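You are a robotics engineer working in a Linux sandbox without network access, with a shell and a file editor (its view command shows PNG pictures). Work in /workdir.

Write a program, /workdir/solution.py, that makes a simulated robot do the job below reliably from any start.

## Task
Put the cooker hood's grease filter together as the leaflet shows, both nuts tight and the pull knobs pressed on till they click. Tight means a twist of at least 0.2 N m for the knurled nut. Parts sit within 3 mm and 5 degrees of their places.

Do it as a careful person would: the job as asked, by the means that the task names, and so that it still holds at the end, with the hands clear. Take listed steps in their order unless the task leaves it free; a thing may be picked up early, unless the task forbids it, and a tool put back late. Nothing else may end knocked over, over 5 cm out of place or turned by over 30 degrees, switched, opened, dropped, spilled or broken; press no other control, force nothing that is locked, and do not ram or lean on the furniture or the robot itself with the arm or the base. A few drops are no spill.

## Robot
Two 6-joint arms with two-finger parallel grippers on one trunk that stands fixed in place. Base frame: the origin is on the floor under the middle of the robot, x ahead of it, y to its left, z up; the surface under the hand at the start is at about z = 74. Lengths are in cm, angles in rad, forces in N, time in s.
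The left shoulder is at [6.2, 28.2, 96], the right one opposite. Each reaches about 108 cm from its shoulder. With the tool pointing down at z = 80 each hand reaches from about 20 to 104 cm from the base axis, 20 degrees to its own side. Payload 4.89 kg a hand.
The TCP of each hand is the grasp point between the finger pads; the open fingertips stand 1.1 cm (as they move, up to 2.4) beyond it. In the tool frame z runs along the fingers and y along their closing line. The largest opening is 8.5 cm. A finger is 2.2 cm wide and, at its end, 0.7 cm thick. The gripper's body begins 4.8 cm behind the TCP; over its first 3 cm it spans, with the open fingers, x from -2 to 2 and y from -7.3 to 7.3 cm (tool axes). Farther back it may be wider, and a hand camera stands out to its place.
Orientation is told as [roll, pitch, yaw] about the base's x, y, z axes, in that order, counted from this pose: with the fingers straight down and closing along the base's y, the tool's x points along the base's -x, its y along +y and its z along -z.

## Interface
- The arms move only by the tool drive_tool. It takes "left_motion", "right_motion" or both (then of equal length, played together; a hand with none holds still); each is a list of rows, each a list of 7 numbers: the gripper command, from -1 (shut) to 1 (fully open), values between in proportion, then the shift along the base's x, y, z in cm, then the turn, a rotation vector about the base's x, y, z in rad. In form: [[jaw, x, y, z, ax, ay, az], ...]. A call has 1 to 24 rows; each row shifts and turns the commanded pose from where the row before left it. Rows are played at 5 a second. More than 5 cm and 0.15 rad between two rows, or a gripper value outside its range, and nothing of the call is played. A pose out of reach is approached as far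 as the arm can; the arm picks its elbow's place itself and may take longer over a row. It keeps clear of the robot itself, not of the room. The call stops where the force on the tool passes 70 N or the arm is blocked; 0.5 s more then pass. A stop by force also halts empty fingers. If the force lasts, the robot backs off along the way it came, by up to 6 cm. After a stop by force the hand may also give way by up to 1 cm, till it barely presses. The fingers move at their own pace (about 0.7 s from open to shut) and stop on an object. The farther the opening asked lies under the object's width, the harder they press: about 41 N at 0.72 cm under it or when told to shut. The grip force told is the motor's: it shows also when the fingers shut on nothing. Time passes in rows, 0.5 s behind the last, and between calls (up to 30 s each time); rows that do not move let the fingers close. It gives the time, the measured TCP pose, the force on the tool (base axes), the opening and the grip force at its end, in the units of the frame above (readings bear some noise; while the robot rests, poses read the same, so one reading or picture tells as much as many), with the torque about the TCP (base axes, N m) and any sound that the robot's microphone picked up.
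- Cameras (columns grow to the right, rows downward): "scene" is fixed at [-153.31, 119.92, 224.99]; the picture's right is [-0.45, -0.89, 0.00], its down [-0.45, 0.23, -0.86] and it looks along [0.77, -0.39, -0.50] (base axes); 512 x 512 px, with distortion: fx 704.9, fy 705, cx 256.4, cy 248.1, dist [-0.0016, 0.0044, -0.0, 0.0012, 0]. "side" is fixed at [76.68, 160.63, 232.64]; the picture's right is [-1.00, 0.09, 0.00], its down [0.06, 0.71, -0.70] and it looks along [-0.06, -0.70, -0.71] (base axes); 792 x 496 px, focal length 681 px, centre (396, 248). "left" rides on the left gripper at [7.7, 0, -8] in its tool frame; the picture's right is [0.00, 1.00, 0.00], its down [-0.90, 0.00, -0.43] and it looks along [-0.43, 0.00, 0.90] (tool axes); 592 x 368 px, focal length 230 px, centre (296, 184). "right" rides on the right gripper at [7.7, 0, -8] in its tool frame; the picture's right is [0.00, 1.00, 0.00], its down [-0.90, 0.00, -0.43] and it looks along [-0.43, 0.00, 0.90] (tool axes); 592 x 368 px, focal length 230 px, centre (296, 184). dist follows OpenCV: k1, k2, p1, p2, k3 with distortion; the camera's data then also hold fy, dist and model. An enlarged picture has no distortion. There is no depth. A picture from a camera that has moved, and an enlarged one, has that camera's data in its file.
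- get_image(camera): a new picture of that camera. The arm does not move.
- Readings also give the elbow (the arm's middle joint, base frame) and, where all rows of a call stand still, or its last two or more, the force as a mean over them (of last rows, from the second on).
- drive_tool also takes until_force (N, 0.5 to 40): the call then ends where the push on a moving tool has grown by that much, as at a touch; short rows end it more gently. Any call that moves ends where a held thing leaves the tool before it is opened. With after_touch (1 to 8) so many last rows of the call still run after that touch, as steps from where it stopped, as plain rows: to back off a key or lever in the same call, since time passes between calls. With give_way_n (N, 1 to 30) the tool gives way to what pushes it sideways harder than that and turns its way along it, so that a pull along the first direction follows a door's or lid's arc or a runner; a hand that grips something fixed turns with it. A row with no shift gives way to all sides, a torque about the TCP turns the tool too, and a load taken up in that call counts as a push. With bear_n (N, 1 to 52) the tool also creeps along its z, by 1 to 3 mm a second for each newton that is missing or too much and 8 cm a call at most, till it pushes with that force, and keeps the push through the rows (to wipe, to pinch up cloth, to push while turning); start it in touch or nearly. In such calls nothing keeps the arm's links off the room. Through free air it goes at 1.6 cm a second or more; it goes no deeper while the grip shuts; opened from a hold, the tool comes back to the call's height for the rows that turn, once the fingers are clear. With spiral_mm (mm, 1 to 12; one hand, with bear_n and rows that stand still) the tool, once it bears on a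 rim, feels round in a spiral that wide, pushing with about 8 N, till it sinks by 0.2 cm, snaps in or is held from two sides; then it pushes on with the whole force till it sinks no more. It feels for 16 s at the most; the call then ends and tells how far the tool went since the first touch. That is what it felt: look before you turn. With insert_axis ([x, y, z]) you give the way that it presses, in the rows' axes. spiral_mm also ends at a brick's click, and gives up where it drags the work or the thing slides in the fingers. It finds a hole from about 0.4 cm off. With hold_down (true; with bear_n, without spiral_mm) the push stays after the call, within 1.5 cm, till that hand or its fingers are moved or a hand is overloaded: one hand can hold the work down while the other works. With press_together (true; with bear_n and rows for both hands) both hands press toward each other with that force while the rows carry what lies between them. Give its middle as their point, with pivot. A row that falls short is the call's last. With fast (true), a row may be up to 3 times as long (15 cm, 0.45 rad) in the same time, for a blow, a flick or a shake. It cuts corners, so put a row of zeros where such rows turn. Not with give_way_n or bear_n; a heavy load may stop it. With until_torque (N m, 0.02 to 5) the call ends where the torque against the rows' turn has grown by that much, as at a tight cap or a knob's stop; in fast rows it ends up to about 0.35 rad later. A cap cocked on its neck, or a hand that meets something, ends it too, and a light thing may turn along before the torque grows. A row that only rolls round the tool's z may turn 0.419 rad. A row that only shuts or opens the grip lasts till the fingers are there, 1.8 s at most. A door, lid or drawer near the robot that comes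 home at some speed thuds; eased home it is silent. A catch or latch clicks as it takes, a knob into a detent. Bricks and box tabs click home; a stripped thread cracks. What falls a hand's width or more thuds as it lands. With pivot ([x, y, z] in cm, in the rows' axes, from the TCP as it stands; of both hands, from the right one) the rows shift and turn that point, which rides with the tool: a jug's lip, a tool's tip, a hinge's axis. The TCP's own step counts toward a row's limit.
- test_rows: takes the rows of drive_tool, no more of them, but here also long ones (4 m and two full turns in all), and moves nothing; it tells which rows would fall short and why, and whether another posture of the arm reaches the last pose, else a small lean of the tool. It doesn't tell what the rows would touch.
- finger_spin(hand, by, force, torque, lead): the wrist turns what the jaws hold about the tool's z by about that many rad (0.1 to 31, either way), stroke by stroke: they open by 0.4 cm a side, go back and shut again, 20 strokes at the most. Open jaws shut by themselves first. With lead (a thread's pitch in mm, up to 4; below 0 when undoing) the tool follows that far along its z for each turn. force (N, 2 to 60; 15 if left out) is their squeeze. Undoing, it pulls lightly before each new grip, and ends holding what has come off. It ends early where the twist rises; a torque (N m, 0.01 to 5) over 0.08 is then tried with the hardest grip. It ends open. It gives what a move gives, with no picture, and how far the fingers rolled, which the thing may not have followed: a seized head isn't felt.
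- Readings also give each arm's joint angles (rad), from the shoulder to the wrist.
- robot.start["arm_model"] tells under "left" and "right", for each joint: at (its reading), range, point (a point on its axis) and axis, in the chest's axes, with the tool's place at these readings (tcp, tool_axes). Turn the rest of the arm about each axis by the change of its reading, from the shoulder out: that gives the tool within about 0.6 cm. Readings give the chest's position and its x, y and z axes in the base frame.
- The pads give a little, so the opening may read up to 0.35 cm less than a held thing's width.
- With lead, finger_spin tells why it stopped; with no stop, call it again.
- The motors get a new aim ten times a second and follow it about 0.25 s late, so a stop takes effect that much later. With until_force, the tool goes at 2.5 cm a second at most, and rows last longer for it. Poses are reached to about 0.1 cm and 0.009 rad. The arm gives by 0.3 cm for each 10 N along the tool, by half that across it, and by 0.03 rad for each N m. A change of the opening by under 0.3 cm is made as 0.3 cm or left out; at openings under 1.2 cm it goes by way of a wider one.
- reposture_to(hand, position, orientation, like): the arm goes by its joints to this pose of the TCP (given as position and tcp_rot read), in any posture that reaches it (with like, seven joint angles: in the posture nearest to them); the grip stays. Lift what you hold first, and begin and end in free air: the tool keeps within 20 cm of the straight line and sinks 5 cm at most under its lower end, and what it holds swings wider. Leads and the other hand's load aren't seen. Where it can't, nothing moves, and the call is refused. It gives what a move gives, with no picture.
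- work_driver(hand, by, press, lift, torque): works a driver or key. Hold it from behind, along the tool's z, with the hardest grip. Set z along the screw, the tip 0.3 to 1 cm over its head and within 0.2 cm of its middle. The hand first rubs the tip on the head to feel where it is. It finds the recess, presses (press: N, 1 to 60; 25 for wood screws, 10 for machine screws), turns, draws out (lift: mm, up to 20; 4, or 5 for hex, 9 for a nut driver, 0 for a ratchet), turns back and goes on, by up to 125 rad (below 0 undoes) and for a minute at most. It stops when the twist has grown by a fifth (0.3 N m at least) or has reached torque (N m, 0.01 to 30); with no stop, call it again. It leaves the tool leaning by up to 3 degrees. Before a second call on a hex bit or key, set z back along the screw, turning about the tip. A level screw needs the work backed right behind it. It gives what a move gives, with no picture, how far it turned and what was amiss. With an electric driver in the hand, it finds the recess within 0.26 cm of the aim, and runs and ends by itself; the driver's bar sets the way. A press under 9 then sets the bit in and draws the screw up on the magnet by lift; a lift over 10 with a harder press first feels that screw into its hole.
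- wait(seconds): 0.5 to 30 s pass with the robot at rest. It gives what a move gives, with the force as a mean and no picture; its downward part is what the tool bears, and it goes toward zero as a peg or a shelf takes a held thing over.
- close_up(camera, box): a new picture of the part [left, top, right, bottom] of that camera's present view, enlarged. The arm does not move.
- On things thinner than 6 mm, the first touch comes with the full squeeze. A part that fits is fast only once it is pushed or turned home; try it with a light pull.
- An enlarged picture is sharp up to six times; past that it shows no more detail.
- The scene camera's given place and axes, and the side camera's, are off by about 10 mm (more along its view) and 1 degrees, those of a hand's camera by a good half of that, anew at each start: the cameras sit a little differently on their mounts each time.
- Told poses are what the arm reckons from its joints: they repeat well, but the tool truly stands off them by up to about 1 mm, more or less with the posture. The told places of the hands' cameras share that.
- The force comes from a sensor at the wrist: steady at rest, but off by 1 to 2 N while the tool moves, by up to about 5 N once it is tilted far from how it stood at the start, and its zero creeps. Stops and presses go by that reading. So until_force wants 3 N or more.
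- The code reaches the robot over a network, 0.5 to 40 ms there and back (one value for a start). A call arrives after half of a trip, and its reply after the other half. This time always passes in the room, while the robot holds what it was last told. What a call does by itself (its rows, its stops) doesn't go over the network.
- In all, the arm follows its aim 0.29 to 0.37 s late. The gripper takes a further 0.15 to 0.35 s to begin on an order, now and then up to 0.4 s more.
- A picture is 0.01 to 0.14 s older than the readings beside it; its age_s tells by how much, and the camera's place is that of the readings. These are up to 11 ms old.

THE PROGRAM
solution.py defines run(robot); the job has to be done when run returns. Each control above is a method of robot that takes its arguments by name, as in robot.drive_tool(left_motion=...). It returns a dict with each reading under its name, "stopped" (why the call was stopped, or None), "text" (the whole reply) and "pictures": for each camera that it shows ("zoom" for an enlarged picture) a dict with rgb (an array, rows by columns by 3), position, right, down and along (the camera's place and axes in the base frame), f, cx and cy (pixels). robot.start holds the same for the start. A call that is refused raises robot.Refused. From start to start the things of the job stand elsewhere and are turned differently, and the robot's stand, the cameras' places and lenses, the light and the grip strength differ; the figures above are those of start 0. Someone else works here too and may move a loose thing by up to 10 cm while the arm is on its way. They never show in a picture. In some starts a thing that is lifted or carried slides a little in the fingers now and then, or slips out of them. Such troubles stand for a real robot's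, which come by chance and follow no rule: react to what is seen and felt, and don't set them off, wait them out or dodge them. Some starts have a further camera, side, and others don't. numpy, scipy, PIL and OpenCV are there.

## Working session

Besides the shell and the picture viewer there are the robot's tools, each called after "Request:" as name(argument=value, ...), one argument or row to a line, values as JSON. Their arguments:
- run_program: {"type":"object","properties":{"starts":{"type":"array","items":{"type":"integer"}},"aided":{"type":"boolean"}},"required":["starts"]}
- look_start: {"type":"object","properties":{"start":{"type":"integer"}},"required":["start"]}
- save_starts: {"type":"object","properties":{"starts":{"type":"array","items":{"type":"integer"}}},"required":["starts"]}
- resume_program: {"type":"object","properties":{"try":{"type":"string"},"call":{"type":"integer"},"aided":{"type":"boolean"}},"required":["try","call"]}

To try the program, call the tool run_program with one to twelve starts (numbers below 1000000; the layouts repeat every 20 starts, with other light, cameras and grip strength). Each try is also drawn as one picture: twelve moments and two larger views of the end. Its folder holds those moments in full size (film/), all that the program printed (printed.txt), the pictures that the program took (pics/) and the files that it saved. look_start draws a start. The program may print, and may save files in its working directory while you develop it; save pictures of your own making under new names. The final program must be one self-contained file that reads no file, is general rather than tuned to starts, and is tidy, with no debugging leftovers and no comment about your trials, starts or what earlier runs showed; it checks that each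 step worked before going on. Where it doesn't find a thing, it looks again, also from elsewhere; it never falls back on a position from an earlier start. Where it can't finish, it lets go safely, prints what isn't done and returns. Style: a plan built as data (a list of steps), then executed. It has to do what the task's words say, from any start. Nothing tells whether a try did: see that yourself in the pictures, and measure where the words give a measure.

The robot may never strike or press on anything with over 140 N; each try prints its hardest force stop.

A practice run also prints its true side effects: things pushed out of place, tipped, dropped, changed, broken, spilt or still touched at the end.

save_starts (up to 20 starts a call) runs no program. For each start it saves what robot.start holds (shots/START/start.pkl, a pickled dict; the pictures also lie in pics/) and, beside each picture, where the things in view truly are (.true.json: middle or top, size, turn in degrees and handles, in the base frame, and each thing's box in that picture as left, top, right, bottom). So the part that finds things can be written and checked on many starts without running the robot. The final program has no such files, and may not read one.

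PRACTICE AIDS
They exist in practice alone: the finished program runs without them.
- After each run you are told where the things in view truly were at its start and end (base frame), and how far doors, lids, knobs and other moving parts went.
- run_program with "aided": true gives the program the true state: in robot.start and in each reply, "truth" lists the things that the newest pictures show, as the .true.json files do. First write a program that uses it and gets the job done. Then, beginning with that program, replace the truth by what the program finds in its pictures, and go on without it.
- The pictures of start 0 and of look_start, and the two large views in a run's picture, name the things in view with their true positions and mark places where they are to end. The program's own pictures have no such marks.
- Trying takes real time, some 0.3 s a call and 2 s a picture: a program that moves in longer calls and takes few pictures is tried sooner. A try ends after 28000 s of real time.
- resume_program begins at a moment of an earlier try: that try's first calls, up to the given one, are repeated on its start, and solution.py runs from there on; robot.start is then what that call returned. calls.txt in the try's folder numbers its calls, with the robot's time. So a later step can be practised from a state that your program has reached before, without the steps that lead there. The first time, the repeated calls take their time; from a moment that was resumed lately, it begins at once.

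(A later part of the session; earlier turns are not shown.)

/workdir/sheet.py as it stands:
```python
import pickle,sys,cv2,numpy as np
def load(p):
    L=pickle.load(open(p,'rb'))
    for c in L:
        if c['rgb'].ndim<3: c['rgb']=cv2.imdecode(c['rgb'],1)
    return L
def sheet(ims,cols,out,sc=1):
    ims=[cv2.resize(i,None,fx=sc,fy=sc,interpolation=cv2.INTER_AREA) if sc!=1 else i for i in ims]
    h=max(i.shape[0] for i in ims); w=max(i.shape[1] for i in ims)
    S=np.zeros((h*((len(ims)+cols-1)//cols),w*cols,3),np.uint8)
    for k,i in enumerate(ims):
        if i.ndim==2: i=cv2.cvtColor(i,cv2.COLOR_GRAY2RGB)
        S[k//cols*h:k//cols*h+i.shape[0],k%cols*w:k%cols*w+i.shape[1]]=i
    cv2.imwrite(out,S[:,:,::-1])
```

Request:
run_program(
  starts=[2,3,6,7,9,10,11,13,14,16,17,19],
)

```text
start 2: the program did not end by itself; ended at 44 s after 47 calls; force stops 0; side effects: none; picture: runs/015_start2/film.png
truly, at the start (base frame, cm): filter frame middle [69.3, 6.6, 76.4], turned -83.0 degrees; grease trough middle [61.7, 26.8, 74.7], turned -92.0 degrees; grease trough middle [61.0, 32.5, 74.7], turned -90.0 degrees; grease trough middle [58.3, 41.3, 74.7], turned -122.0 degrees; grease trough middle [77.8, 25.7, 74.7], turned -94.0 degrees; grease trough middle [75.8, 39.1, 74.7], turned -137.0 degrees; grease trough middle [80.3, 52.6, 74.7], turned 115.0 degrees; baffle middle [62.9, -13.4, 74.7], turned -85.0 degrees; baffle middle [68.5, -21.4, 74.7], turned -82.0 degrees; baffle middle [63.8, -31.6, 74.7], turned -60.0 degrees; baffle middle [90.0, -11.0, 74.7], turned 176.0 degrees; baffle middle [82.9, -21.4, 74.7], turned -179.0 degrees; clamp bar middle [53.6, 6.1, 75.0], turned 97.0 degrees; knurled nut middle [78.4,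 -32.6, 74.7], turned 93.0 degrees; pull knob middle [86.2, 16.0, 75.4], turned 83.0 degrees; knurled nut middle [89.0, -25.3, 74.7], turned 153.0 degrees
truly, at the end (base frame, cm): filter frame middle [69.3, 6.6, 76.4], turned -83.0 degrees; grease trough middle [61.7, 26.8, 74.7], turned -92.0 degrees; grease trough middle [61.0, 32.5, 74.7], turned -90.0 degrees; grease trough middle [58.3, 41.3, 74.7], turned -122.0 degrees; grease trough middle [77.8, 25.7, 74.7], turned -94.0 degrees; grease trough middle [75.8, 39.1, 74.7], turned -137.0 degrees; grease trough middle [80.3, 52.6, 74.7], turned 115.0 degrees; baffle middle [62.9, -13.4, 74.7], turned -85.0 degrees; baffle middle [68.5, -21.4, 74.7], turned -82.0 degrees; baffle middle [63.8, -31.6, 74.7], turned -60.0 degrees; baffle middle [90.0, -11.0, 74.7], turned 176.0 degrees; baffle middle [82.9, -21.4, 74.7], turned -179.0 degrees; clamp bar middle [53.6, 6.1, 75.0], turned 97.0 degrees; knurled nut middle [78.4, -32.6, 74.7], turned 93.0 degrees; pull knob middle [86.2, 16.0, 75.4], turned 83.0 degrees; knurled nut middle [89.0, -25.3, 74.7], turned 153.0 degrees

start 3: the program did not end by itself; ended at 44 s after 47 calls; force stops 0; side effects: none; picture: runs/015_start3/film.png
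truly, at the start (base frame, cm): filter frame middle [69.4, -1.7, 76.4], turned -90.0 degrees; grease trough middle [52.9, 18.7, 74.7], turned -83.0 degrees; grease trough middle [55.3, 25.0, 74.7], turned 81.0 degrees; grease trough middle [57.1, 36.8, 74.7], turned -179.0 degrees; grease trough middle [70.1, 19.0, 74.7], turned -85.0 degrees; grease trough middle [95.7, 28.0, 74.7], turned 172.0 degrees; grease trough middle [74.0, 29.4, 74.7], turned 43.0 degrees; baffle middle [61.6, -21.3, 74.7], turned 96.0 degrees; baffle middle [72.8, -39.6, 74.7], turned -133.0 degrees; baffle middle [54.6, -35.2, 74.7], turned -20.0 degrees; baffle middle [69.2, -28.6, 74.7], turned -85.0 degrees; baffle middle [88.3, -40.0, 74.7], turned -173.0 degrees; clamp bar middle [48.8, -2.3, 75.0], turned -93.0 degrees; knurled nut middle [62.5, -38.8, 74.7], turned 175.0 degrees; pull knob middle [75.2, 46.2, 75.4], turned 79.0 degrees; knurled nut middle [81.9, -8.4, 74.7], turned 134.0 degrees
truly, at the end (base frame, cm): filter frame middle [69.4, -1.7, 76.4], turned -90.0 degrees; grease trough middle [52.9, 18.7, 74.7], turned -83.0 degrees; grease trough middle [55.3, 25.0, 74.7], turned 81.0 degrees; grease trough middle [57.1, 36.8, 74.7], turned -179.0 degrees; grease trough middle [70.1, 19.0, 74.7], turned -85.0 degrees; grease trough middle [95.7, 28.0, 74.7], turned 172.0 degrees; grease trough middle [74.0, 29.4, 74.7], turned 43.0 degrees; baffle middle [61.6, -21.3, 74.7], turned 96.0 degrees; baffle middle [72.8, -39.6, 74.7], turned -133.0 degrees; baffle middle [54.6, -35.2, 74.7], turned -20.0 degrees; baffle middle [69.2, -28.6, 74.7], turned -85.0 degrees; baffle middle [88.3, -40.0, 74.7], turned -173.0 degrees; clamp bar middle [48.8, -2.3, 75.0], turned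 -93.0 degrees; knurled nut middle [62.5, -38.8, 74.7], turned 175.0 degrees; pull knob middle [75.2, 46.2, 75.4], turned 79.0 degrees; knurled nut middle [81.9, -8.4, 74.7], turned 134.0 degrees

start 6: the program did not end by itself; ended at 44 s after 47 calls; force stops 0; side effects: none; picture: runs/015_start6/film.png
truly, at the start (base frame, cm): filter frame middle [70.6, 5.7, 76.4], turned -93.0 degrees; grease trough middle [66.1, 54.1, 74.7], turned -86.0 degrees; grease trough middle [52.8, 4.4, 74.7], turned 178.0 degrees; grease trough middle [67.8, 37.4, 74.7], turned -66.0 degrees; grease trough middle [85.1, 25.5, 74.7], turned -85.0 degrees; grease trough middle [62.3, 47.4, 74.7], turned 74.0 degrees; grease trough middle [85.3, 44.6, 74.7], turned 104.0 degrees; baffle middle [60.5, -15.7, 74.7], turned -97.0 degrees; baffle middle [69.0, -21.7, 74.7], turned -95.0 degrees; baffle middle [70.9, -33.9, 74.7], turned -160.0 degrees; baffle middle [80.5, -14.3, 74.7], turned -82.0 degrees; baffle middle [95.3, -30.1, 74.7], turned -46.0 degrees; clamp bar middle [57.7, 6.0, 75.0], turned -90.0 degrees; knurled nut middle [88.5, -2.4, 74.7], turned -69.0 degrees; pull knob middle [53.8, 25.2, 75.4], turned -65.0 degrees; knurled nut middle [52.9, -31.8, 74.7], turned -14.0 degrees
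truly, at the end (base frame, cm): filter frame middle [70.6, 5.7, 76.4], turned -93.0 degrees; grease trough middle [66.1, 54.1, 74.7], turned -86.0 degrees; grease trough middle [52.8, 4.4, 74.7], turned 178.0 degrees; grease trough middle [67.8, 37.4, 74.7], turned -66.0 degrees; grease trough middle [85.1, 25.5, 74.7], turned -85.0 degrees; grease trough middle [62.3, 47.4, 74.7], turned 74.0 degrees; grease trough middle [85.3, 44.6, 74.7], turned 104.0 degrees; baffle middle [60.5, -15.7, 74.7], turned -97.0 degrees; baffle middle [69.0, -21.7, 74.7], turned -95.0 degrees; baffle middle [70.9, -33.9, 74.7], turned -160.0 degrees; baffle middle [80.5, -14.3, 74.7], turned -82.0 degrees; baffle middle [95.3, -30.1, 74.7], turned -46.0 degrees; clamp bar middle [57.7, 6.0, 75.0], turned -90.0 degrees; knurled nut middle [88.5, -2.4, 74.7], turned -69.0 degrees; pull knob middle [53.8, 25.2, 75.4], turned -65.0 degrees; knurled nut middle [52.9, -31.8, 74.7], turned -14.0 degrees

start 7: the program did not end by itself; ended at 44 s after 47 calls; force stops 0; side effects: none; picture: runs/015_start7/film.png
truly, at the start (base frame, cm): filter frame middle [70.5, 7.6, 76.4], turned -86.0 degrees; grease trough middle [68.7, 31.0, 74.7], turned -84.0 degrees; grease trough middle [61.0, 37.5, 74.7], turned -90.0 degrees; grease trough middle [64.1, 48.1, 74.7], turned 162.0 degrees; grease trough middle [87.6, 15.2, 74.7], turned 10.0 degrees; grease trough middle [84.4, 44.7, 74.7], turned 73.0 degrees; grease trough middle [61.6, 63.0, 74.7], turned -60.0 degrees; baffle middle [60.5, -11.0, 74.7], turned -90.0 degrees; baffle middle [55.9, -24.2, 74.7], turned 165.0 degrees; baffle middle [69.6, -33.9, 74.7], turned 112.0 degrees; baffle middle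 [91.8, -27.5, 74.7], turned 43.0 degrees; baffle middle [84.8, -16.4, 74.7], turned -89.0 degrees; clamp bar middle [52.8, 13.0, 75.0], turned -94.0 degrees; knurled nut middle [69.5, -20.9, 74.7], turned 97.0 degrees; pull knob middle [96.9, 41.0, 75.4], turned 140.0 degrees; knurled nut middle [83.6, 0.2, 74.7], turned -12.0 degrees
truly, at the end (base frame, cm): filter frame middle [70.5, 7.6, 76.4], turned -86.0 degrees; grease trough middle [68.7, 31.0, 74.7], turned -84.0 degrees; grease trough middle [61.0, 37.5, 74.7], turned -90.0 degrees; grease trough middle [64.1, 48.1, 74.7], turned 162.0 degrees; grease trough middle [87.6, 15.2, 74.7], turned 10.0 degrees; grease trough middle [84.4, 44.7, 74.7], turned 73.0 degrees; grease trough middle [61.6, 63.0, 74.7], turned -60.0 degrees; baffle middle [60.5, -11.0, 74.7], turned -90.0 degrees; baffle middle [55.9, -24.2, 74.7], turned 165.0 degrees; baffle middle [69.6, -33.9, 74.7], turned 112.0 degrees; baffle middle [91.8, -27.5, 74.7], turned 43.0 degrees; baffle middle [84.8, -16.4, 74.7], turned -89.0 degrees; clamp bar middle [52.8, 13.0, 75.0], turned -94.0 degrees; knurled nut middle [69.5, -20.9, 74.7], turned 97.0 degrees; pull knob middle [96.9, 41.0, 75.4], turned 140.0 degrees; knurled nut middle [83.6, 0.2, 74.7], turned -12.0 degrees

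start 9: the program did not end by itself; ended at 44 s after 47 calls; force stops 0; side effects: none; picture: runs/015_start9/film.png
truly, at the start (base frame, cm): filter frame middle [57.5, 7.6, 76.4], turned -97.0 degrees; grease trough middle [37.9, 15.6, 74.7], turned -11.0 degrees; grease trough middle [52.0, 51.3, 74.7], turned -112.0 degrees; grease trough middle [72.3, 54.4, 74.7], turned 75.0 degrees; grease trough middle [68.6, 26.6, 74.7], turned -93.0 degrees; grease trough middle [53.5, 38.2, 74.7], turned 86.0 degrees; grease trough middle [82.4, 36.1, 74.7], turned 135.0 degrees; baffle middle [73.2, 3.0, 74.7], turned 18.0 degrees; baffle middle [56.9, -23.5, 74.7], turned -72.0 degrees; baffle middle [44.3, -36.9, 74.7], turned 153.0 degrees; baffle middle [60.8, -13.1, 74.7], turned -78.0 degrees; baffle middle [73.6, -36.1, 74.7], turned 2.0 degrees; clamp bar middle [43.3, 11.9, 75.0], turned 89.0 degrees; knurled nut middle [75.5, -24.0, 74.7], turned 89.0 degrees; pull knob middle [63.9, 46.6, 75.4], turned -9.0 degrees; knurled nut middle [41.2, -10.3, 74.7], turned -90.0 degrees
truly, at the end (base frame, cm): filter frame middle [57.5, 7.6, 76.4], turned -97.0 degrees; grease trough middle [37.9, 15.6, 74.7], turned -11.0 degrees; grease trough middle [52.0, 51.3, 74.7], turned -112.0 degrees; grease trough middle [72.3, 54.4, 74.7], turned 75.0 degrees; grease trough middle [68.6, 26.6, 74.7], turned -93.0 degrees; grease trough middle [53.5, 38.2, 74.7], turned 86.0 degrees; grease trough middle [82.4, 36.1, 74.7], turned 135.0 degrees; baffle middle [73.2, 3.0, 74.7], turned 18.0 degrees; baffle middle [56.9, -23.5, 74.7], turned -72.0 degrees; baffle middle [44.3, -36.9, 74.7], turned 153.0 degrees; baffle middle [60.8, -13.1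, 74.7], turned -78.0 degrees; baffle middle [73.6, -36.1, 74.7], turned 2.0 degrees; clamp bar middle [43.3, 11.9, 75.0], turned 89.0 degrees; knurled nut middle [75.5, -24.0, 74.7], turned 89.0 degrees; pull knob middle [63.9, 46.6, 75.4], turned -9.0 degrees; knurled nut middle [41.2, -10.3, 74.7], turned -90.0 degrees

start 10: the program did not end by itself; ended at 44 s after 44 calls; force stops 0; side effects: none; picture: runs/015_start10/film.png
truly, at the start (base frame, cm): filter frame middle [72.9, -8.3, 76.4], turned -87.0 degrees; grease trough middle [70.5, 27.9, 74.7], turned -109.0 degrees; grease trough middle [52.6, -9.2, 74.7], turned 178.0 degrees; grease trough middle [59.5, 40.9, 74.7], turned 161.0 degrees; grease trough middle [79.6, 11.4, 74.7], turned -98.0 degrees; grease trough middle [58.8, 14.3, 74.7], turned 125.0 degrees; grease trough middle [89.3, 28.3, 74.7], turned 151.0 degrees; baffle middle [59.8, -29.7, 74.7], turned -72.0 degrees; baffle middle [60.7, -37.5, 74.7], turned -87.0 degrees; baffle middle [60.4, -43.4, 74.7], turned -94.0 degrees; baffle middle [77.6, -28.6, 74.7], turned -78.0 degrees; baffle middle [76.0, -42.2, 74.7], turned -8.0 degrees; clamp bar middle [57.8, -8.0, 75.0], turned -88.0 degrees; knurled nut middle [82.5, -42.7, 74.7], turned 148.0 degrees; pull knob middle [59.6, 26.2, 75.4], turned 27.0 degrees; knurled nut middle [74.8, -58.0, 74.7], turned 23.0 degrees
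truly, at the end (base frame, cm): filter frame middle [72.9, -8.3, 76.4], turned -87.0 degrees; grease trough middle [70.5, 27.9, 74.7], turned -109.0 degrees; grease trough middle [52.6, -9.2, 74.7], turned 178.0 degrees; grease trough middle [59.5, 40.9, 74.7], turned 161.0 degrees; grease trough middle [79.6, 11.4, 74.7], turned -98.0 degrees; grease trough middle [58.8, 14.3, 74.7], turned 125.0 degrees; grease trough middle [89.3, 28.3, 74.7], turned 151.0 degrees; baffle middle [59.8, -29.7, 74.7], turned -72.0 degrees; baffle middle [60.7, -37.5, 74.7], turned -87.0 degrees; baffle middle [60.4, -43.4, 74.7], turned -94.0 degrees; baffle middle [77.6, -28.6, 74.7], turned -78.0 degrees; baffle middle [76.0, -42.2, 74.7], turned -8.0 degrees; clamp bar middle [57.8, -8.0, 75.0], turned -88.0 degrees; knurled nut middle [82.5, -42.7, 74.7], turned 148.0 degrees; pull knob middle [59.6, 26.2, 75.4], turned 27.0 degrees; knurled nut middle [74.8, -58.0, 74.7], turned 23.0 degrees

start 11: the program ran to its end; ended at 1187 s after 539 calls; force stops 0; side effects: none; picture: runs/015_start11/film.png
truly, at the start (base frame, cm): filter frame middle [68.9, 6.6, 76.4], turned -98.0 degrees; grease trough middle [54.0, 28.0, 74.7], turned 94.0 degrees; grease trough middle [59.8, 39.2, 74.7], turned 150.0 degrees; grease trough middle [48.8, 48.2, 74.7], turned -167.0 degrees; grease trough middle [82.6, 34.3, 74.7], turned 90.0 degrees; grease trough middle [68.6, 55.3, 74.7], turned -109.0 degrees; grease trough middle [84.6, 46.1, 74.7], turned 164.0 degrees; baffle middle [55.3, -14.7, 74.7], turned -87.0 degrees; baffle middle [65.8, -43.3, 74.7], turned -75.0 degrees; baffle middle [57.0, -31.1, 74.7], turned -96.0 degrees; baffle middle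 [76.6, -20.3, 74.7], turned -70.0 degrees; baffle middle [56.1, -24.0, 74.7], turned 76.0 degrees; clamp bar middle [55.2, 7.5, 75.0], turned -89.0 degrees; knurled nut middle [75.4, -35.6, 74.7], turned 22.0 degrees; pull knob middle [67.9, 27.3, 75.4], turned 53.0 degrees; knurled nut middle [77.9, -30.0, 74.7], turned 173.0 degrees
truly, at the end (base frame, cm): filter frame middle [69.0, 6.5, 76.4], turned -98.0 degrees; grease trough middle [69.9, 12.5, 75.1], turned 82.0 degrees; grease trough middle [69.3, 8.5, 75.1], turned 82.0 degrees; grease trough middle [70.5, 16.4, 75.1], turned -98.0 degrees; grease trough middle [68.3, 0.6, 75.1], turned 82.0 degrees; grease trough middle [68.7, 4.6, 75.1], turned -98.0 degrees; grease trough middle [67.7, -3.4, 75.1], turned 82.0 degrees; baffle middle [68.5, 2.6, 75.8], turned -98.0 degrees; baffle middle [69.6, 10.4, 75.8], turned -98.0 degrees; baffle middle [67.9, -1.5, 75.8], turned -98.0 degrees; baffle middle [70.1, 14.4, 75.8], turned -98.0 degrees; baffle middle [69.1, 6.5, 75.8], turned 82.0 degrees; clamp bar middle [69.1, 6.5, 77.5], turned -98.0 degrees; knurled nut middle [67.2, -6.9, 78.1], turned 122.0 degrees; pull knob middle [68.3, 0.5, 78.9], turned 45.0 degrees; knurled nut middle [70.9, 19.9, 78.3], turned 114.0 degrees
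The filter is assembled.

start 13: the program did not end by itself; ended at 43 s after 46 calls; force stops 0; side effects: none; picture: runs/015_start13/film.png
truly, at the start (base frame, cm): filter frame middle [73.4, 2.5, 76.4], turned 97.0 degrees; grease trough middle [58.1, 24.6, 74.7], turned -70.0 degrees; grease trough middle [58.4, 32.9, 74.7], turned -78.0 degrees; grease trough middle [61.0, 39.0, 74.7], turned -90.0 degrees; grease trough middle [76.3, 26.9, 74.7], turned -101.0 degrees; grease trough middle [74.9, 50.1, 74.7], turned 81.0 degrees; grease trough middle [90.9, 39.8, 74.7], turned 162.0 degrees; baffle middle [93.4, -29.8, 74.7], turned 111.0 degrees; baffle middle [66.9, -42.2, 74.7], turned 105.0 degrees; baffle middle [64.1, -23.9, 74.7], turned -173.0 degrees; baffle middle [82.0, -17.5, 74.7], turned -90.0 degrees; baffle middle [79.5, -22.5, 74.7], turned -90.0 degrees; clamp bar middle [55.9, 2.9, 75.0], turned 97.0 degrees; knurled nut middle [53.4, -21.3, 74.7], turned 131.0 degrees; pull knob middle [61.0, 45.4, 75.4], turned -31.0 degrees; knurled nut middle [79.7, -37.0, 74.7], turned 167.0 degrees
truly, at the end (base frame, cm): filter frame middle [73.4, 2.5, 76.4], turned 97.0 degrees; grease trough middle [58.1, 24.6, 74.7], turned -70.0 degrees; grease trough middle [58.4, 32.9, 74.7], turned -78.0 degrees; grease trough middle [61.0, 39.0, 74.7], turned -90.0 degrees; grease trough middle [76.3, 26.9, 74.7], turned -101.0 degrees; grease trough middle [74.9, 50.1, 74.7], turned 81.0 degrees; grease trough middle [90.9, 39.8, 74.7], turned 162.0 degrees; baffle middle [93.4, -29.8, 74.7], turned 111.0 degrees; baffle middle [66.9, -42.2, 74.7], turned 105.0 degrees; baffle middle [64.1, -23.9, 74.7], turned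 -173.0 degrees; baffle middle [82.0, -17.5, 74.7], turned -90.0 degrees; baffle middle [79.5, -22.5, 74.7], turned -90.0 degrees; clamp bar middle [55.9, 2.9, 75.0], turned 97.0 degrees; knurled nut middle [53.4, -21.3, 74.7], turned 131.0 degrees; pull knob middle [61.0, 45.4, 75.4], turned -31.0 degrees; knurled nut middle [79.7, -37.0, 74.7], turned 167.0 degrees

start 14: the program ran to its end; ended at 1097 s after 516 calls; force stops 0; side effects: none; picture: runs/015_start14/film.png
truly, at the start (base frame, cm): filter frame middle [61.4, -4.5, 76.4], turned -88.0 degrees; grease trough middle [73.9, -0.4, 74.7], turned 4.0 degrees; grease trough middle [52.3, 22.2, 74.7], turned -95.0 degrees; grease trough middle [55.6, 40.3, 74.7], turned 91.0 degrees; grease trough middle [79.6, -4.1, 74.7], turned -180.0 degrees; grease trough middle [72.5, 15.9, 74.7], turned -83.0 degrees; grease trough middle [68.7, 23.4, 74.7], turned -94.0 degrees; baffle middle [52.3, -46.4, 74.7], turned 82.0 degrees; baffle middle [53.2, -32.6, 74.7], turned -77.0 degrees; baffle middle [53.0, -39.1, 74.7], turned -91.0 degrees; baffle middle [78.6, -24.1, 74.7], turned 82.0 degrees; baffle middle [74.8, -45.8, 74.7], turned -155.0 degrees; clamp bar middle [45.7, -7.5, 75.0], turned 85.0 degrees; knurled nut middle [74.7, -14.1, 74.7], turned -47.0 degrees; pull knob middle [50.9, 33.0, 75.4], turned -85.0 degrees; knurled nut middle [56.9, -25.4, 74.7], turned -168.0 degrees
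truly, at the end (base frame, cm): filter frame middle [61.5, -4.3, 76.4], turned -89.0 degrees; grease trough middle [61.7, -10.3, 75.1], turned 91.0 degrees; grease trough middle [61.4, 1.8, 75.1], turned -89.0 degrees; grease trough middle [61.3, 5.8, 75.1], turned 91.0 degrees; grease trough middle [61.7, -14.3, 75.1], turned 91.0 degrees; grease trough middle [61.6, -6.3, 75.1], turned -89.0 degrees; grease trough middle [61.5, -2.2, 75.1], turned -89.0 degrees; baffle middle [61.8, -12.2, 75.8], turned 91.0 degrees; baffle middle [61.4, -4.3, 75.8], turned -89.0 degrees; baffle middle [61.6, -8.3, 75.8], turned -89.0 degrees; baffle middle [61.4, 3.7, 75.8], turned 91.0 degrees; baffle middle [61.5, -0.3, 75.8], turned -89.0 degrees; clamp bar middle [61.6, -4.3, 77.5], turned 91.0 degrees; knurled nut middle [61.2, 9.2, 78.3], turned -85.0 degrees; pull knob middle [61.7, -10.3, 78.9], turned -84.0 degrees; knurled nut middle [61.8, -17.8, 78.1], turned -57.0 degrees
The filter is assembled.

start 16: the program ran to its end; ended at 1204 s after 571 calls; force stops 0; side effects: none; picture: runs/015_start16/film.png
truly, at the start (base frame, cm): filter frame middle [66.0, -12.9, 76.4], turned -94.0 degrees; grease trough middle [60.2, 10.0, 74.7], turned -93.0 degrees; grease trough middle [61.3, 18.1, 74.7], turned -94.0 degrees; grease trough middle [61.5, 39.4, 74.7], turned -25.0 degrees; grease trough middle [79.7, 13.1, 74.7], turned -117.0 degrees; grease trough middle [89.2, 22.2, 74.7], turned -83.0 degrees; grease trough middle [75.9, 36.9, 74.7], turned -87.0 degrees; baffle middle [53.2, -31.4, 74.7], turned -93.0 degrees; baffle middle [54.1, -39.5, 74.7], turned -75.0 degrees; baffle middle [94.1, -40.9, 74.7], turned -52.0 degrees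; baffle middle [74.6, -44.8, 74.7], turned -103.0 degrees; baffle middle [80.7, -6.3, 74.7], turned -11.0 degrees; clamp bar middle [49.0, -7.0, 75.0], turned -85.0 degrees; knurled nut middle [53.8, -56.6, 74.7], turned 89.0 degrees; pull knob middle [48.1, 19.8, 75.4], turned -44.0 degrees; knurled nut middle [61.4, -50.4, 74.7], turned 94.0 degrees
truly, at the end (base frame, cm): filter frame middle [66.2, -12.7, 76.4], turned -93.0 degrees; grease trough middle [66.8, -2.7, 75.1], turned -93.0 degrees; grease trough middle [66.3, -10.8, 75.1], turned -93.0 degrees; grease trough middle [66.5, -6.7, 75.1], turned -93.0 degrees; grease trough middle [65.9, -18.8, 75.1], turned -93.0 degrees; grease trough middle [65.6, -22.8, 75.1], turned -93.0 degrees; grease trough middle [66.0, -14.7, 75.1], turned -93.0 degrees; baffle middle [66.0, -16.7, 75.8], turned -93.0 degrees; baffle middle [65.8, -20.7, 75.8], turned -93.0 degrees; baffle middle [66.6, -4.7, 75.8], turned -93.0 degrees; baffle middle [66.2, -12.8, 75.8], turned -93.0 degrees; baffle middle [66.4, -8.7, 75.8], turned -93.0 degrees; clamp bar middle [66.3, -12.8, 77.5], turned -93.0 degrees; knurled nut middle [65.4, -26.2, 78.1], turned 143.0 degrees; pull knob middle [65.9, -18.8, 78.9], turned -45.0 degrees; knurled nut middle [66.9, 0.8, 78.3], turned 51.0 degrees
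trough at -6: the trough is not where it was
baffle at +8: the baffle slipped out of the fingers
The filter is assembled.

start 17: the program ran to its end; ended at 1302 s after 689 calls; force stops 0; side effects: none; picture: runs/015_start17/film.png
truly, at the start (base frame, cm): filter frame middle [84.5, -6.7, 76.4], turned -82.0 degrees; grease trough middle [66.3, 12.4, 74.7], turned -91.0 degrees; grease trough middle [67.0, 22.7, 74.7], turned -93.0 degrees; grease trough middle [59.3, 36.0, 74.7], turned -2.0 degrees; grease trough middle [70.4, 33.8, 74.7], turned -174.0 degrees; grease trough middle [91.8, 37.5, 74.7], turned -100.0 degrees; grease trough middle [85.6, 20.2, 74.7], turned 141.0 degrees; baffle middle [65.8, -28.0, 74.7], turned -88.0 degrees; baffle middle [68.4, -10.8, 74.7], turned -2.0 degrees; baffle middle [71.5, -53.7, 74.7], turned 122.0 degrees; baffle middle [85.2, -26.2, 74.7], turned -83.0 degrees; baffle middle [72.4, -37.0, 74.7], turned -79.0 degrees; clamp bar middle [60.1, -7.7, 75.0], turned -103.0 degrees; knurled nut middle [85.6, -37.7, 74.7], turned 68.0 degrees; pull knob middle [64.8, 37.6, 75.4], turned -138.0 degrees; knurled nut middle [106.7, -31.5, 74.7], turned 150.0 degrees
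truly, at the end (base frame, cm): filter frame middle [84.1, -6.6, 76.4], turned -82.0 degrees; grease trough middle [83.3, -0.6, 75.1], turned -82.0 degrees; grease trough middle [83.9, -4.6, 75.1], turned -82.0 degrees; grease trough middle [82.7, 3.4, 75.1], turned -82.0 degrees; grease trough middle [84.4, -8.6, 75.1], turned -82.0 degrees; grease trough middle [85.6, -16.6, 75.1], turned -82.0 degrees; grease trough middle [85.0, -12.6, 75.1], turned 98.0 degrees; baffle middle [85.3, -14.5, 75.8], turned -82.0 degrees; baffle middle [83.5, -2.7, 75.8], turned -82.0 degrees; baffle middle [84.7, -10.6, 75.8], turned 98.0 degrees; baffle middle [83.0, 1.3, 75.8], turned -82.0 degrees; baffle middle [84.1, -6.7, 75.8], turned -82.0 degrees; clamp bar middle [84.2, -6.7, 77.5], turned -82.0 degrees; knurled nut middle [86.0, -20.0, 78.1], turned -175.0 degrees; pull knob middle [85.1, -12.6, 78.9], turned -71.0 degrees; knurled nut middle [82.2, 6.7, 78.2], turned 19.0 degrees
The filter is assembled.

start 19: the program ran to its end; ended at 1102 s after 735 calls; force stops 0; side effects: none; picture: runs/015_start19/film.png
truly, at the start (base frame, cm): filter frame middle [71.5, 1.2, 76.4], turned -92.0 degrees; grease trough middle [61.0, 19.7, 74.7], turned -89.0 degrees; grease trough middle [62.4, 25.9, 74.7], turned -83.0 degrees; grease trough middle [60.6, 36.5, 74.7], turned -104.0 degrees; grease trough middle [80.8, 24.4, 74.7], turned -67.0 degrees; grease trough middle [85.6, -0.1, 74.7], turned -4.0 degrees; grease trough middle [75.2, 52.0, 74.7], turned -112.0 degrees; baffle middle [61.4, -21.8, 74.7], turned -97.0 degrees; baffle middle [59.0, -28.1, 74.7], turned 98.0 degrees; baffle middle [59.7, -35.0, 74.7], turned -95.0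 degrees; baffle middle [89.0, -32.5, 74.7], turned -76.0 degrees; baffle middle [89.8, -24.9, 74.7], turned -88.0 degrees; clamp bar middle [55.0, 0.2, 75.0], turned 70.0 degrees; knurled nut middle [80.1, -47.7, 74.7], turned 141.0 degrees; pull knob middle [74.9, 43.5, 75.4], turned -164.0 degrees; knurled nut middle [74.8, -40.8, 74.7], turned -7.0 degrees
truly, at the end (base frame, cm): filter frame middle [71.5, 1.4, 76.4], turned -92.0 degrees; grease trough middle [71.5, 3.5, 75.1], turned -92.0 degrees; grease trough middle [71.7, 7.5, 75.1], turned -92.0 degrees; grease trough middle [71.9, 11.4, 75.1], turned -92.0 degrees; grease trough middle [71.5, -0.3, 75.8], turned 91.0 degrees; grease trough middle [52.8, 13.3, 74.7], turned 0.0 degrees; grease trough middle [68.6, 3.3, 76.7], turned -90.0 degrees; baffle middle [61.4, -21.8, 74.7], turned -97.0 degrees; baffle middle [59.0, -28.1, 74.7], turned 98.0 degrees; baffle middle [59.7, -35.0, 74.7], turned -95.0 degrees; baffle middle [89.0, -32.5, 74.7], turned -76.0 degrees; baffle middle [89.8, -24.9, 74.7], turned -88.0 degrees; clamp bar middle [55.0, 0.2, 75.0], turned 70.0 degrees; knurled nut middle [80.1, -47.7, 74.7], turned 141.0 degrees; pull knob middle [74.9, 43.5, 75.4], turned -164.0 degrees; knurled nut middle [74.8, -40.8, 74.7], turned -7.0 degrees
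trough at -2: the trough slipped out of the fingers
trough at -2: the trough is not where it was
trough at -2: the trough does not go in
trough at -2: the trough does not go in
trough at -2: the trough slipped out of the fingers
trough at -2: the trough does not go in
Not done: trough at -2, trough at -6, trough at -10, baffle at -8, baffle at -4, baffle at +0, baffle at +4, baffle at +8, clamp bar, nut at -13.5, nut at +13.5, knob at -6, knob at +6
```

```bash
cd /workdir; ls runs/015_start2; tail -5 runs/015_start2/printed.txt; tail -4 runs/015_start2/calls.txt | cut -c1-200; tail -3 runs/015_start2/dev.txt | cut -c1-200; dmesg 2>/dev/null | tail -5; cat /sys/fs/cgroup/memory.events 2>/dev/null; cat /sys/fs/cgroup/memory.peak /sys/fs/cgroup/memory.max 2>/dev/null; free -m; df -h /workdir | tail -1; du -sh runs
```

```text
calls.txt
dev.txt
film
film.png
pics
printed.txt
solution.py
44 40.8 s test_rows
45 43.9 s drive_tool
46 43.9 s get_image
47 44.0 s close_up
45 t=44 play<move<calibrate l [66.98, 4.02, 90.15] [0.002, -0.054, 1.004] gap 8.53 F [0.2, -0.5, -0.5] M [0.08, 0.03, 0.01]   
   fit#0 calibrate frame sup 0.61 d [0.695, -0.489, -0.404, 0.011, -0.01, 0.0] at [69.848, 6.822, 73.596, 0.011, -0.01, 0.112]
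   fit#1 calibrate frame sup 0.61 d [-0.005, -0.061, 0.07, 0.001, -0.002, -0.001] at [69.643, 6.476, 73.909, 0.001, -0.002, 0.111]
               total        used        free      shared  buff/cache   available
Mem:            3984         346        3407          13         456        3637
Swap:              0           0           0
/dev/vda        252G  3.4G   78G   5% /
1.8G	runs
```

View /workdir/runs/015_start19/film.png

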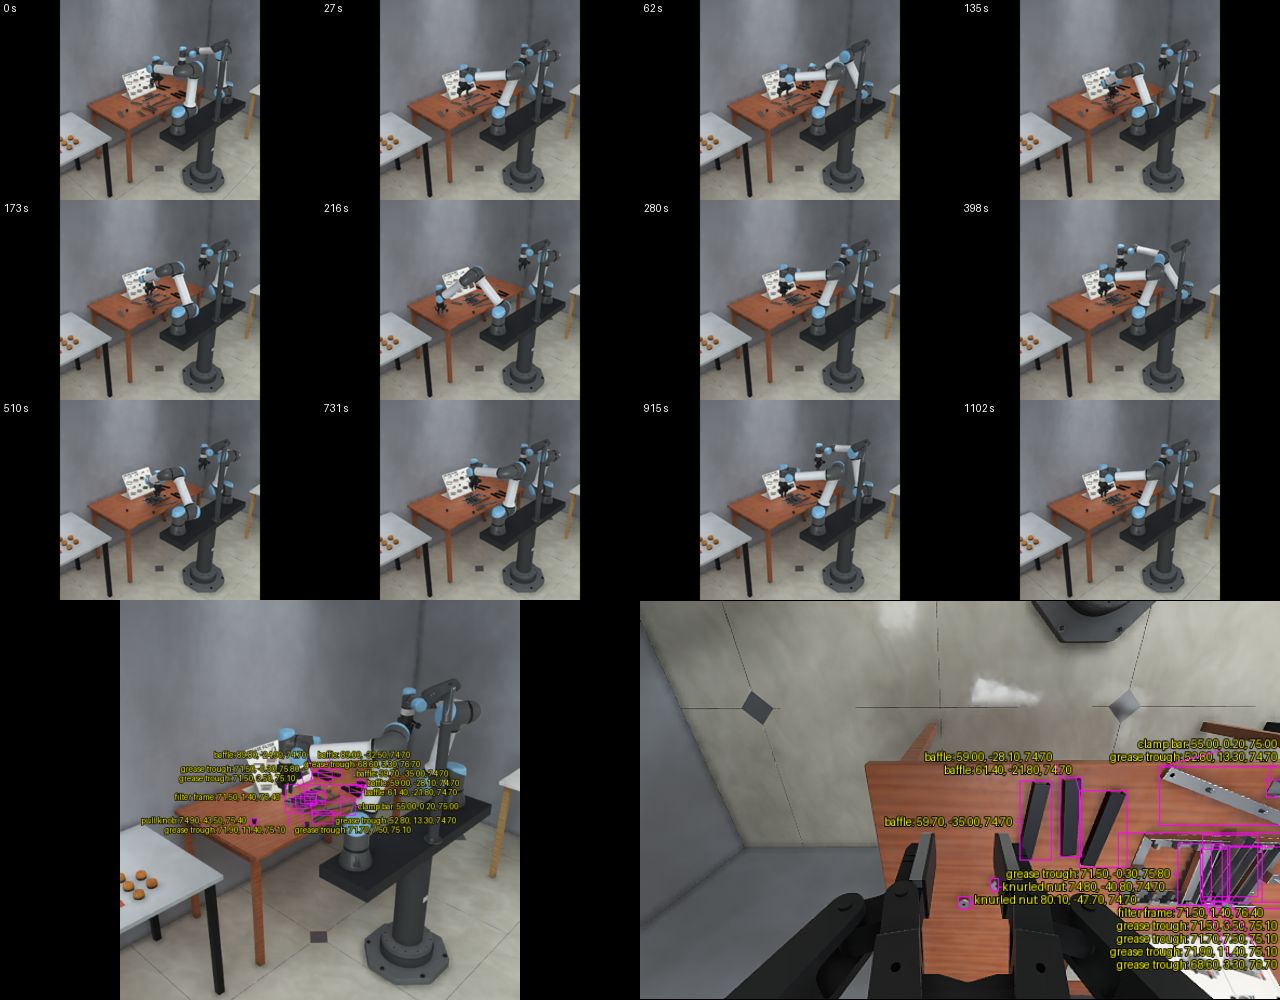

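```bash
cd /workdir && cat lg.sh; grep -n "STEP\|PRINT" runs/015_start19/dev.txt; ./lg.sh 015 19 | awk '/STEP trough at -2/{c++} c==1' | cut -c1-230 | head -60
```

```text
#!/bin/bash
# lg.sh run start : cleaned log
grep -v " test " runs/$1_start$2/dev.txt | sed -E "s/\{'head pan, tilt': \[[^]]*\]\}//; s/stopped in row ([0-9]+) \([a-z ]*\): the force.*/STOP\1/; s/; the commanded.*//; s/play<//"
86:STEP trough at +10 call 72
110:STEP trough at +6 call 97
133:STEP trough at +2 call 121
156:STEP trough at -2 call 145
167:PRINT trough at -2: the trough slipped out of the fingers
218:STEP trough at -2 call 210
227:PRINT trough at -2: the trough is not where it was
277:STEP trough at -2 call 272
342:PRINT trough at -2: the trough does not go in
397:STEP trough at -2 call 401
463:PRINT trough at -2: the trough does not go in
519:STEP trough at -2 call 532
574:PRINT trough at -2: the trough slipped out of the fingers
626:STEP trough at -2 call 647
700:PRINT trough at -2: the trough does not go in
709:PRINT Not done: trough at -2, trough at -6, trough at -10, baffle at -8, baffle at -4, baffle at +0, baffle at +4, baffle at +8, clamp bar, nut at -13.5, nut at +13.5, knob at -6, knob at +6
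STEP trough at -2 call 145
147 t=205 open_to<pick l [69.83, 10.3, 86.99] [0.0, 0.004, -0.028] gap 4.37 F [0.3, 0.4, 0.1] M [-0.05, 0.05, 0.01]   
148 t=209 move<travel l [75.27, 52.04, 83.11] [-0.005, -0.002, -0.372] gap 4.37 F [0.2, -0.1, 0.6] M [0.0, 0.03, 0.01]   
   fit#57 sight trough sup 0.71 d [-0.078, 0.01, 0.0, 0.0, 0.0, -0.001] at [75.256, 52.074, 74.019, 0.0, 0.0, -0.378]
150 t=210 move<pick l [75.2, 52.09, 81.08] [0.0, 0.005, -0.381] gap 4.37 F [0.6, 0.1, 0.5] M [-0.01, 0.08, 0.02]   
151 t=213 feel<pick l [75.22, 52.1, 77.13] [0.0, 0.005, -0.381] gap 4.37 F [0.2, 0.1, 0.1] M [-0.01, 0.03, 0.02]   
   fit#58 sight trough sup 0.77 d [-0.011, -0.013, 0.0, 0.0, 0.0, -0.0] at [75.241, 52.067, 74.019, 0.0, 0.0, -0.378]
154 t=214 move<pick l [75.22, 52.1, 77.14] [0.0, 0.005, -0.381] gap 4.37 F [0.1, 0.0, 0.2] M [0.01, 0.01, 0.02]   
155 t=216 open_to<pick l [75.21, 52.09, 77.15] [0.0, 0.005, -0.381] gap 2.81 F [0.2, -0.1, 0.2] M [-0.01, 0.01, 0.01]   
156 t=221 move<travel l [67.53, -0.63, 83.62] [0.005, -0.005, -0.035] gap 0.0 F [0.2, 0.2, 0.0] M [-0.04, 0.04, 0.01] stopped in row 20 (left hand): the held thing left the tool
PRINT trough at -2: the trough slipped out of the fingers
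157 t=223 open_to<let_go l [67.52, -0.64, 83.64] [0.002, -0.005, -0.035] gap 1.01 F [0.2, -0.2, 0.2] M [0.02, 0.04, 0.0]   
158 t=224 move<rise l [67.49, -0.62, 86.06] [0.002, -0.005, -0.035] gap 1.01 F [0.5, 0.1, 0.0] M [-0.01, 0.06, 0.0]   
160 t=226 move<rise l [67.5, -0.67, 106.03] [0.002, -0.005, -0.035] gap 1.01 F [0.5, -0.2, -0.2] M [0.03, 0.07, -0.01]   
161 t=229 move<lookouts l [48.0, 29.92, 106.03] [0.002, 0.003, 0.002] gap 1.01 F [0.3, -0.1, 0.1] M [0.03, 0.04, 0.01]   
164 t=231 move<lookouts l [66.05, 29.93, 105.99] [0.002, 0.005, 0.0] gap 1.01 F [0.2, 0.2, 0.1] M [-0.03, 0.03, -0.01]   
167 t=233 move<lookouts l [81.98, 29.88, 105.99] [-0.003, 0.002, 0.0] gap 1.01 F [0.3, 0.0, 0.4] M [-0.02, 0.03, 0.02]   
169 t=236 move<park l [43.94, 47.95, 105.96] [-0.005, -0.002, 0.002] gap 1.01 F [0.5, -0.3, 0.3] M [0.05, 0.06, 0.02]   
171 t=238 move<lookouts r [47.99, -29.93, 106.05] [-0.002, 0.0, 0.003] gap 8.52 F [-0.2, -0.4, 0.1] M [0.07, -0.06, 0.01]   
174 t=240 move<lookouts r [65.99, -29.97, 105.98] [0.0, 0.002, 0.003] gap 8.52 F [-1.2, 0.0, -0.2] M [-0.01, -0.16, 0.0]   
177 t=242 move<lookouts r [81.96, -29.94, 105.95] [0.0, 0.002, 0.003] gap 8.52 F [-0.5, -0.3, -0.1] M [0.03, -0.07, -0.01]   
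FIND frame [[71.64, 1.24, -0.03]]
FIND bar [[54.99, 0.26, 1.22]]
FIND baffle [[89.01, -32.5, 0.25], [59.7, -34.92, -0.08], [89.76, -24.89, 0.04], [61.43, -21.68, -0.12], [58.96, -28.08, 0.14]]
FIND trough [[85.73, -0.17, 1.5], [80.9, 24.39, 0.39]]
FIND knob [[51.8, 26.72, 0.0], [74.95, 43.53, 0.0]]
FIND nut [[74.76, -40.7, 0.0], [80.08, -47.62, 0.0]]
179 t=266 move<park r [44.02, -48.04, 105.97] [0.0, -0.002, 0.003] gap 8.52 F [-0.2, 0.6, -0.2] M [-0.07, -0.02, 0.01]   
181 t=269 move<lookouts l [42.01, 7.87, 106.05] [0.0, 0.0, 0.002] gap 1.01 F [-0.1, 0.7, 0.6] M [-0.13, 0.01, 0.0]   
184 t=270 move<lookouts l [62.03, 8.03, 105.97] [0.0, 0.0, 0.0] gap 1.01 F [0.2, 0.2, 0.7] M [-0.02, 0.03, 0.02]   
187 t=272 move<lookouts l [77.98, 11.95, 105.97] [0.0, 0.0, 0.0] gap 1.01 F [0.4, 0.0, 0.6] M [-0.01, 0.06, 0.02]   
190 t=276 move<lookouts l [71.92, 54.98, 106.03] [0.0, 0.0, 0.002] gap 1.01 F [0.4, 0.2, 0.2] M [-0.02, 0.05, 0.01]   
193 t=278 move<lookouts l [46.0, 54.95, 106.0] [0.0, -0.002, 0.002] gap 1.01 F [0.3, -0.1, 0.4] M [0.01, 0.04, 0.03]   
195 t=280 move<park l [43.97, 47.91, 106.02] [0.0, 0.0, 0.0] gap 1.01 F [0.3, 0.1, 0.4] M [-0.01, 0.05, 0.01]   
197 t=283 move<lookouts r [41.98, -7.98, 105.99] [-0.002, 0.0, 0.003] gap 8.52 F [-0.3, -0.1, 0.9] M [0.0, -0.04, 0.0]   
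200 t=285 move<lookouts r [62.05, -8.04, 106.0] [0.0, 0.002, 0.003] gap 8.52 F [-1.1, -0.1, 0.4] M [0.01, -0.16, -0.02]   
203 t=287 move<lookouts r [77.99, -12.01, 105.97] [0.0, 0.0, 0.003] gap 8.52 F [-0.9, -0.4, 0.5] M [0.04, -0.13, -0.02]   
206 t=290 move<lookouts r [71.99, -55.04, 106.03] [0.0, 0.0, -0.005] gap 8.52 F [-0.8, 0.6, 0.6] M [-0.08, -0.12, -0.01]   
209 t=292 move<lookouts r [45.99, -54.98, 106.02] [-0.002, -0.002, -0.005] gap 8.52 F [-0.2, 0.2, -0.2] M [-0.02, -0.03, -0.01]   
FIND frame [[71.53, 1.2, -0.03]]
FIND bar [[55.0, 0.21, 1.22]]
FIND baffle [[61.56, -21.7, -0.12], [59.02, -28.08, 0.13], [59.73, -34.94, -0.08], [89.01, -32.5, 0.25], [89.76, -24.86, 0.04]]
FIND trough [[80.88, 24.49, 0.4], [85.68, -0.1, 1.51]]
FIND knob [[74.94, 43.63, 0.0], [51.8, 26.72, 0.0]]
FIND nut [[80.14, -47.66, 0.0], [74.76, -40.7, 0.0]]
```

```bash
cd /workdir && cat devlib.py show.py t3.py
```

```text
import pickle,sys,cv2,numpy as np,glob,time
from sheet import load,sheet
import types
M=types.ModuleType('M'); sys.modules['M']=M
exec(compile(''.join(open(f).read() for f in sorted(glob.glob('/workdir/src/[a-z]_*.py'))),'main','exec'),M.__dict__)
from M import *
np.set_printoptions(precision=3,suppress=True,linewidth=160)
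def mkview(c,corr=np.eye(4)): return View(c,corr,pose(*c['tcp'],*c['rot']),c['gap'])
NAMES={'filter frame':FRAME,'grease trough':TROUGH,'baffle':BAFFLE,'clamp bar':BAR,'knurled nut':NUT,'pull knob':KNOB}
def truth(things):
    out=[]
    for t in things:
        k=NAMES.get(t['name'])
        if k: out.append((k,pose(*t['centre'][:2],74,yaw=np.radians(t['yaw']+(0 if k is BAR else 90)))))
    return out
def draw(view,items,sc=1,blockers=(),mask=True):
    im=cv2.resize(view.rgb.astype(np.uint8),None,fx=sc,fy=sc,interpolation=cv2.INTER_CUBIC)
    if mask:
        m=cv2.resize(view.open,None,fx=sc,fy=sc,interpolation=cv2.INTER_NEAREST); e=m-cv2.erode(m,np.ones((3,3))); im[e>0]=(0,128,255)
    for shape,at,*col in items:
        P=placed(at,shape.points); ok=np.ones(len(P),bool)
        for o,w in [(shape,at)]+[b for b in blockers if b[1] is not at]:
            ok&=~o.hides(placed(inverse(w),P),placed(inverse(w),view.camera[:3,3]))
        for u,v in ((view.project(P[ok])[0]+0.5)*sc).astype(int):
            if 0<=u<im.shape[1] and 0<=v<im.shape[0]: im[v,u]=col[0] if col else (0,255,0)
    return im
STARTS=(2,3,6,7,9,12,14,15,17,18)
def data(s): return load(f'runs/007_start{s}/log.pkl'),truth(pickle.load(open(f'runs/007_start{s}/things.pkl','rb')))
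"""show.py run fitnumbers... : overlay of recorded fits"""
from devlib import *
KINDS={k.name:k for k in vars(M).values() if isinstance(k,Kind)}
def rec(run): return pickle.load(open(glob.glob(f'runs/{run}*')[0]+'/rec.pkl','rb'))
def getview(LOG,i,camera,hand,gap):
    c=dict(list(LOG[i][2]['pictures'].values())[0]); c['rgb']=cv2.imdecode(c['rgb'],1)
    v=View(c,np.eye(4),hand,gap); v.correct(inverse(v.told)@camera); return v
def getfit(LOG,f):
    who,nm,vs,start,at,sup,spans,slack,bl=f
    return [getview(LOG,*v) for v in vs],KINDS[nm].shape,start,spans,slack,[(KINDS[a].shape,b) for a,b in bl]
if __name__=='__main__':
    LOG,FITS=rec(sys.argv[1]); ims=[]
    for a in sys.argv[2:]:
        n=int(a.rstrip('rwz')); V,shape,start,spans,slack,bl=getfit(LOG,FITS[n])
        if 'z' in a: V=V[-1:]
        if 'w' in a: V=V[:1]
        for v in V: ims.append(v.rgb.astype(np.uint8) if 'r' in a else draw(v,[(shape,FITS[n][4])],blockers=bl))
    sheet(ims,min(3,len(ims)) if len(ims)!=4 else 2,'tmp/a.png')
from devlib import *
K={}; ims=[]
for s in STARTS:
    L,T=data(s); t0=time.time()
    F=find([mkview(c) for c in L[2:4]],FRAME,74); Ft=[p for k,p in T if k is FRAME][0]
    print(s,'frames',len(F),numbers(F[0])[[0,1,5]],'true',numbers(Ft)[[0,1,5]],round(time.time()-t0,1))
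    for h in ('left','right'):
        C=[c for c in L if c['tag']=='frame' and c['hand']==h]
        k,f,w=calibrate([mkview(c) for c in C[::2]],F[0]); K[s,h]=k,f
        print('   ',h,numbers(k),numbers(f)[[0,1,2,5]],'worst',round(w,3),round(time.time()-t0,1))
pickle.dump(K,open('tmp/K.pkl','wb'))
```

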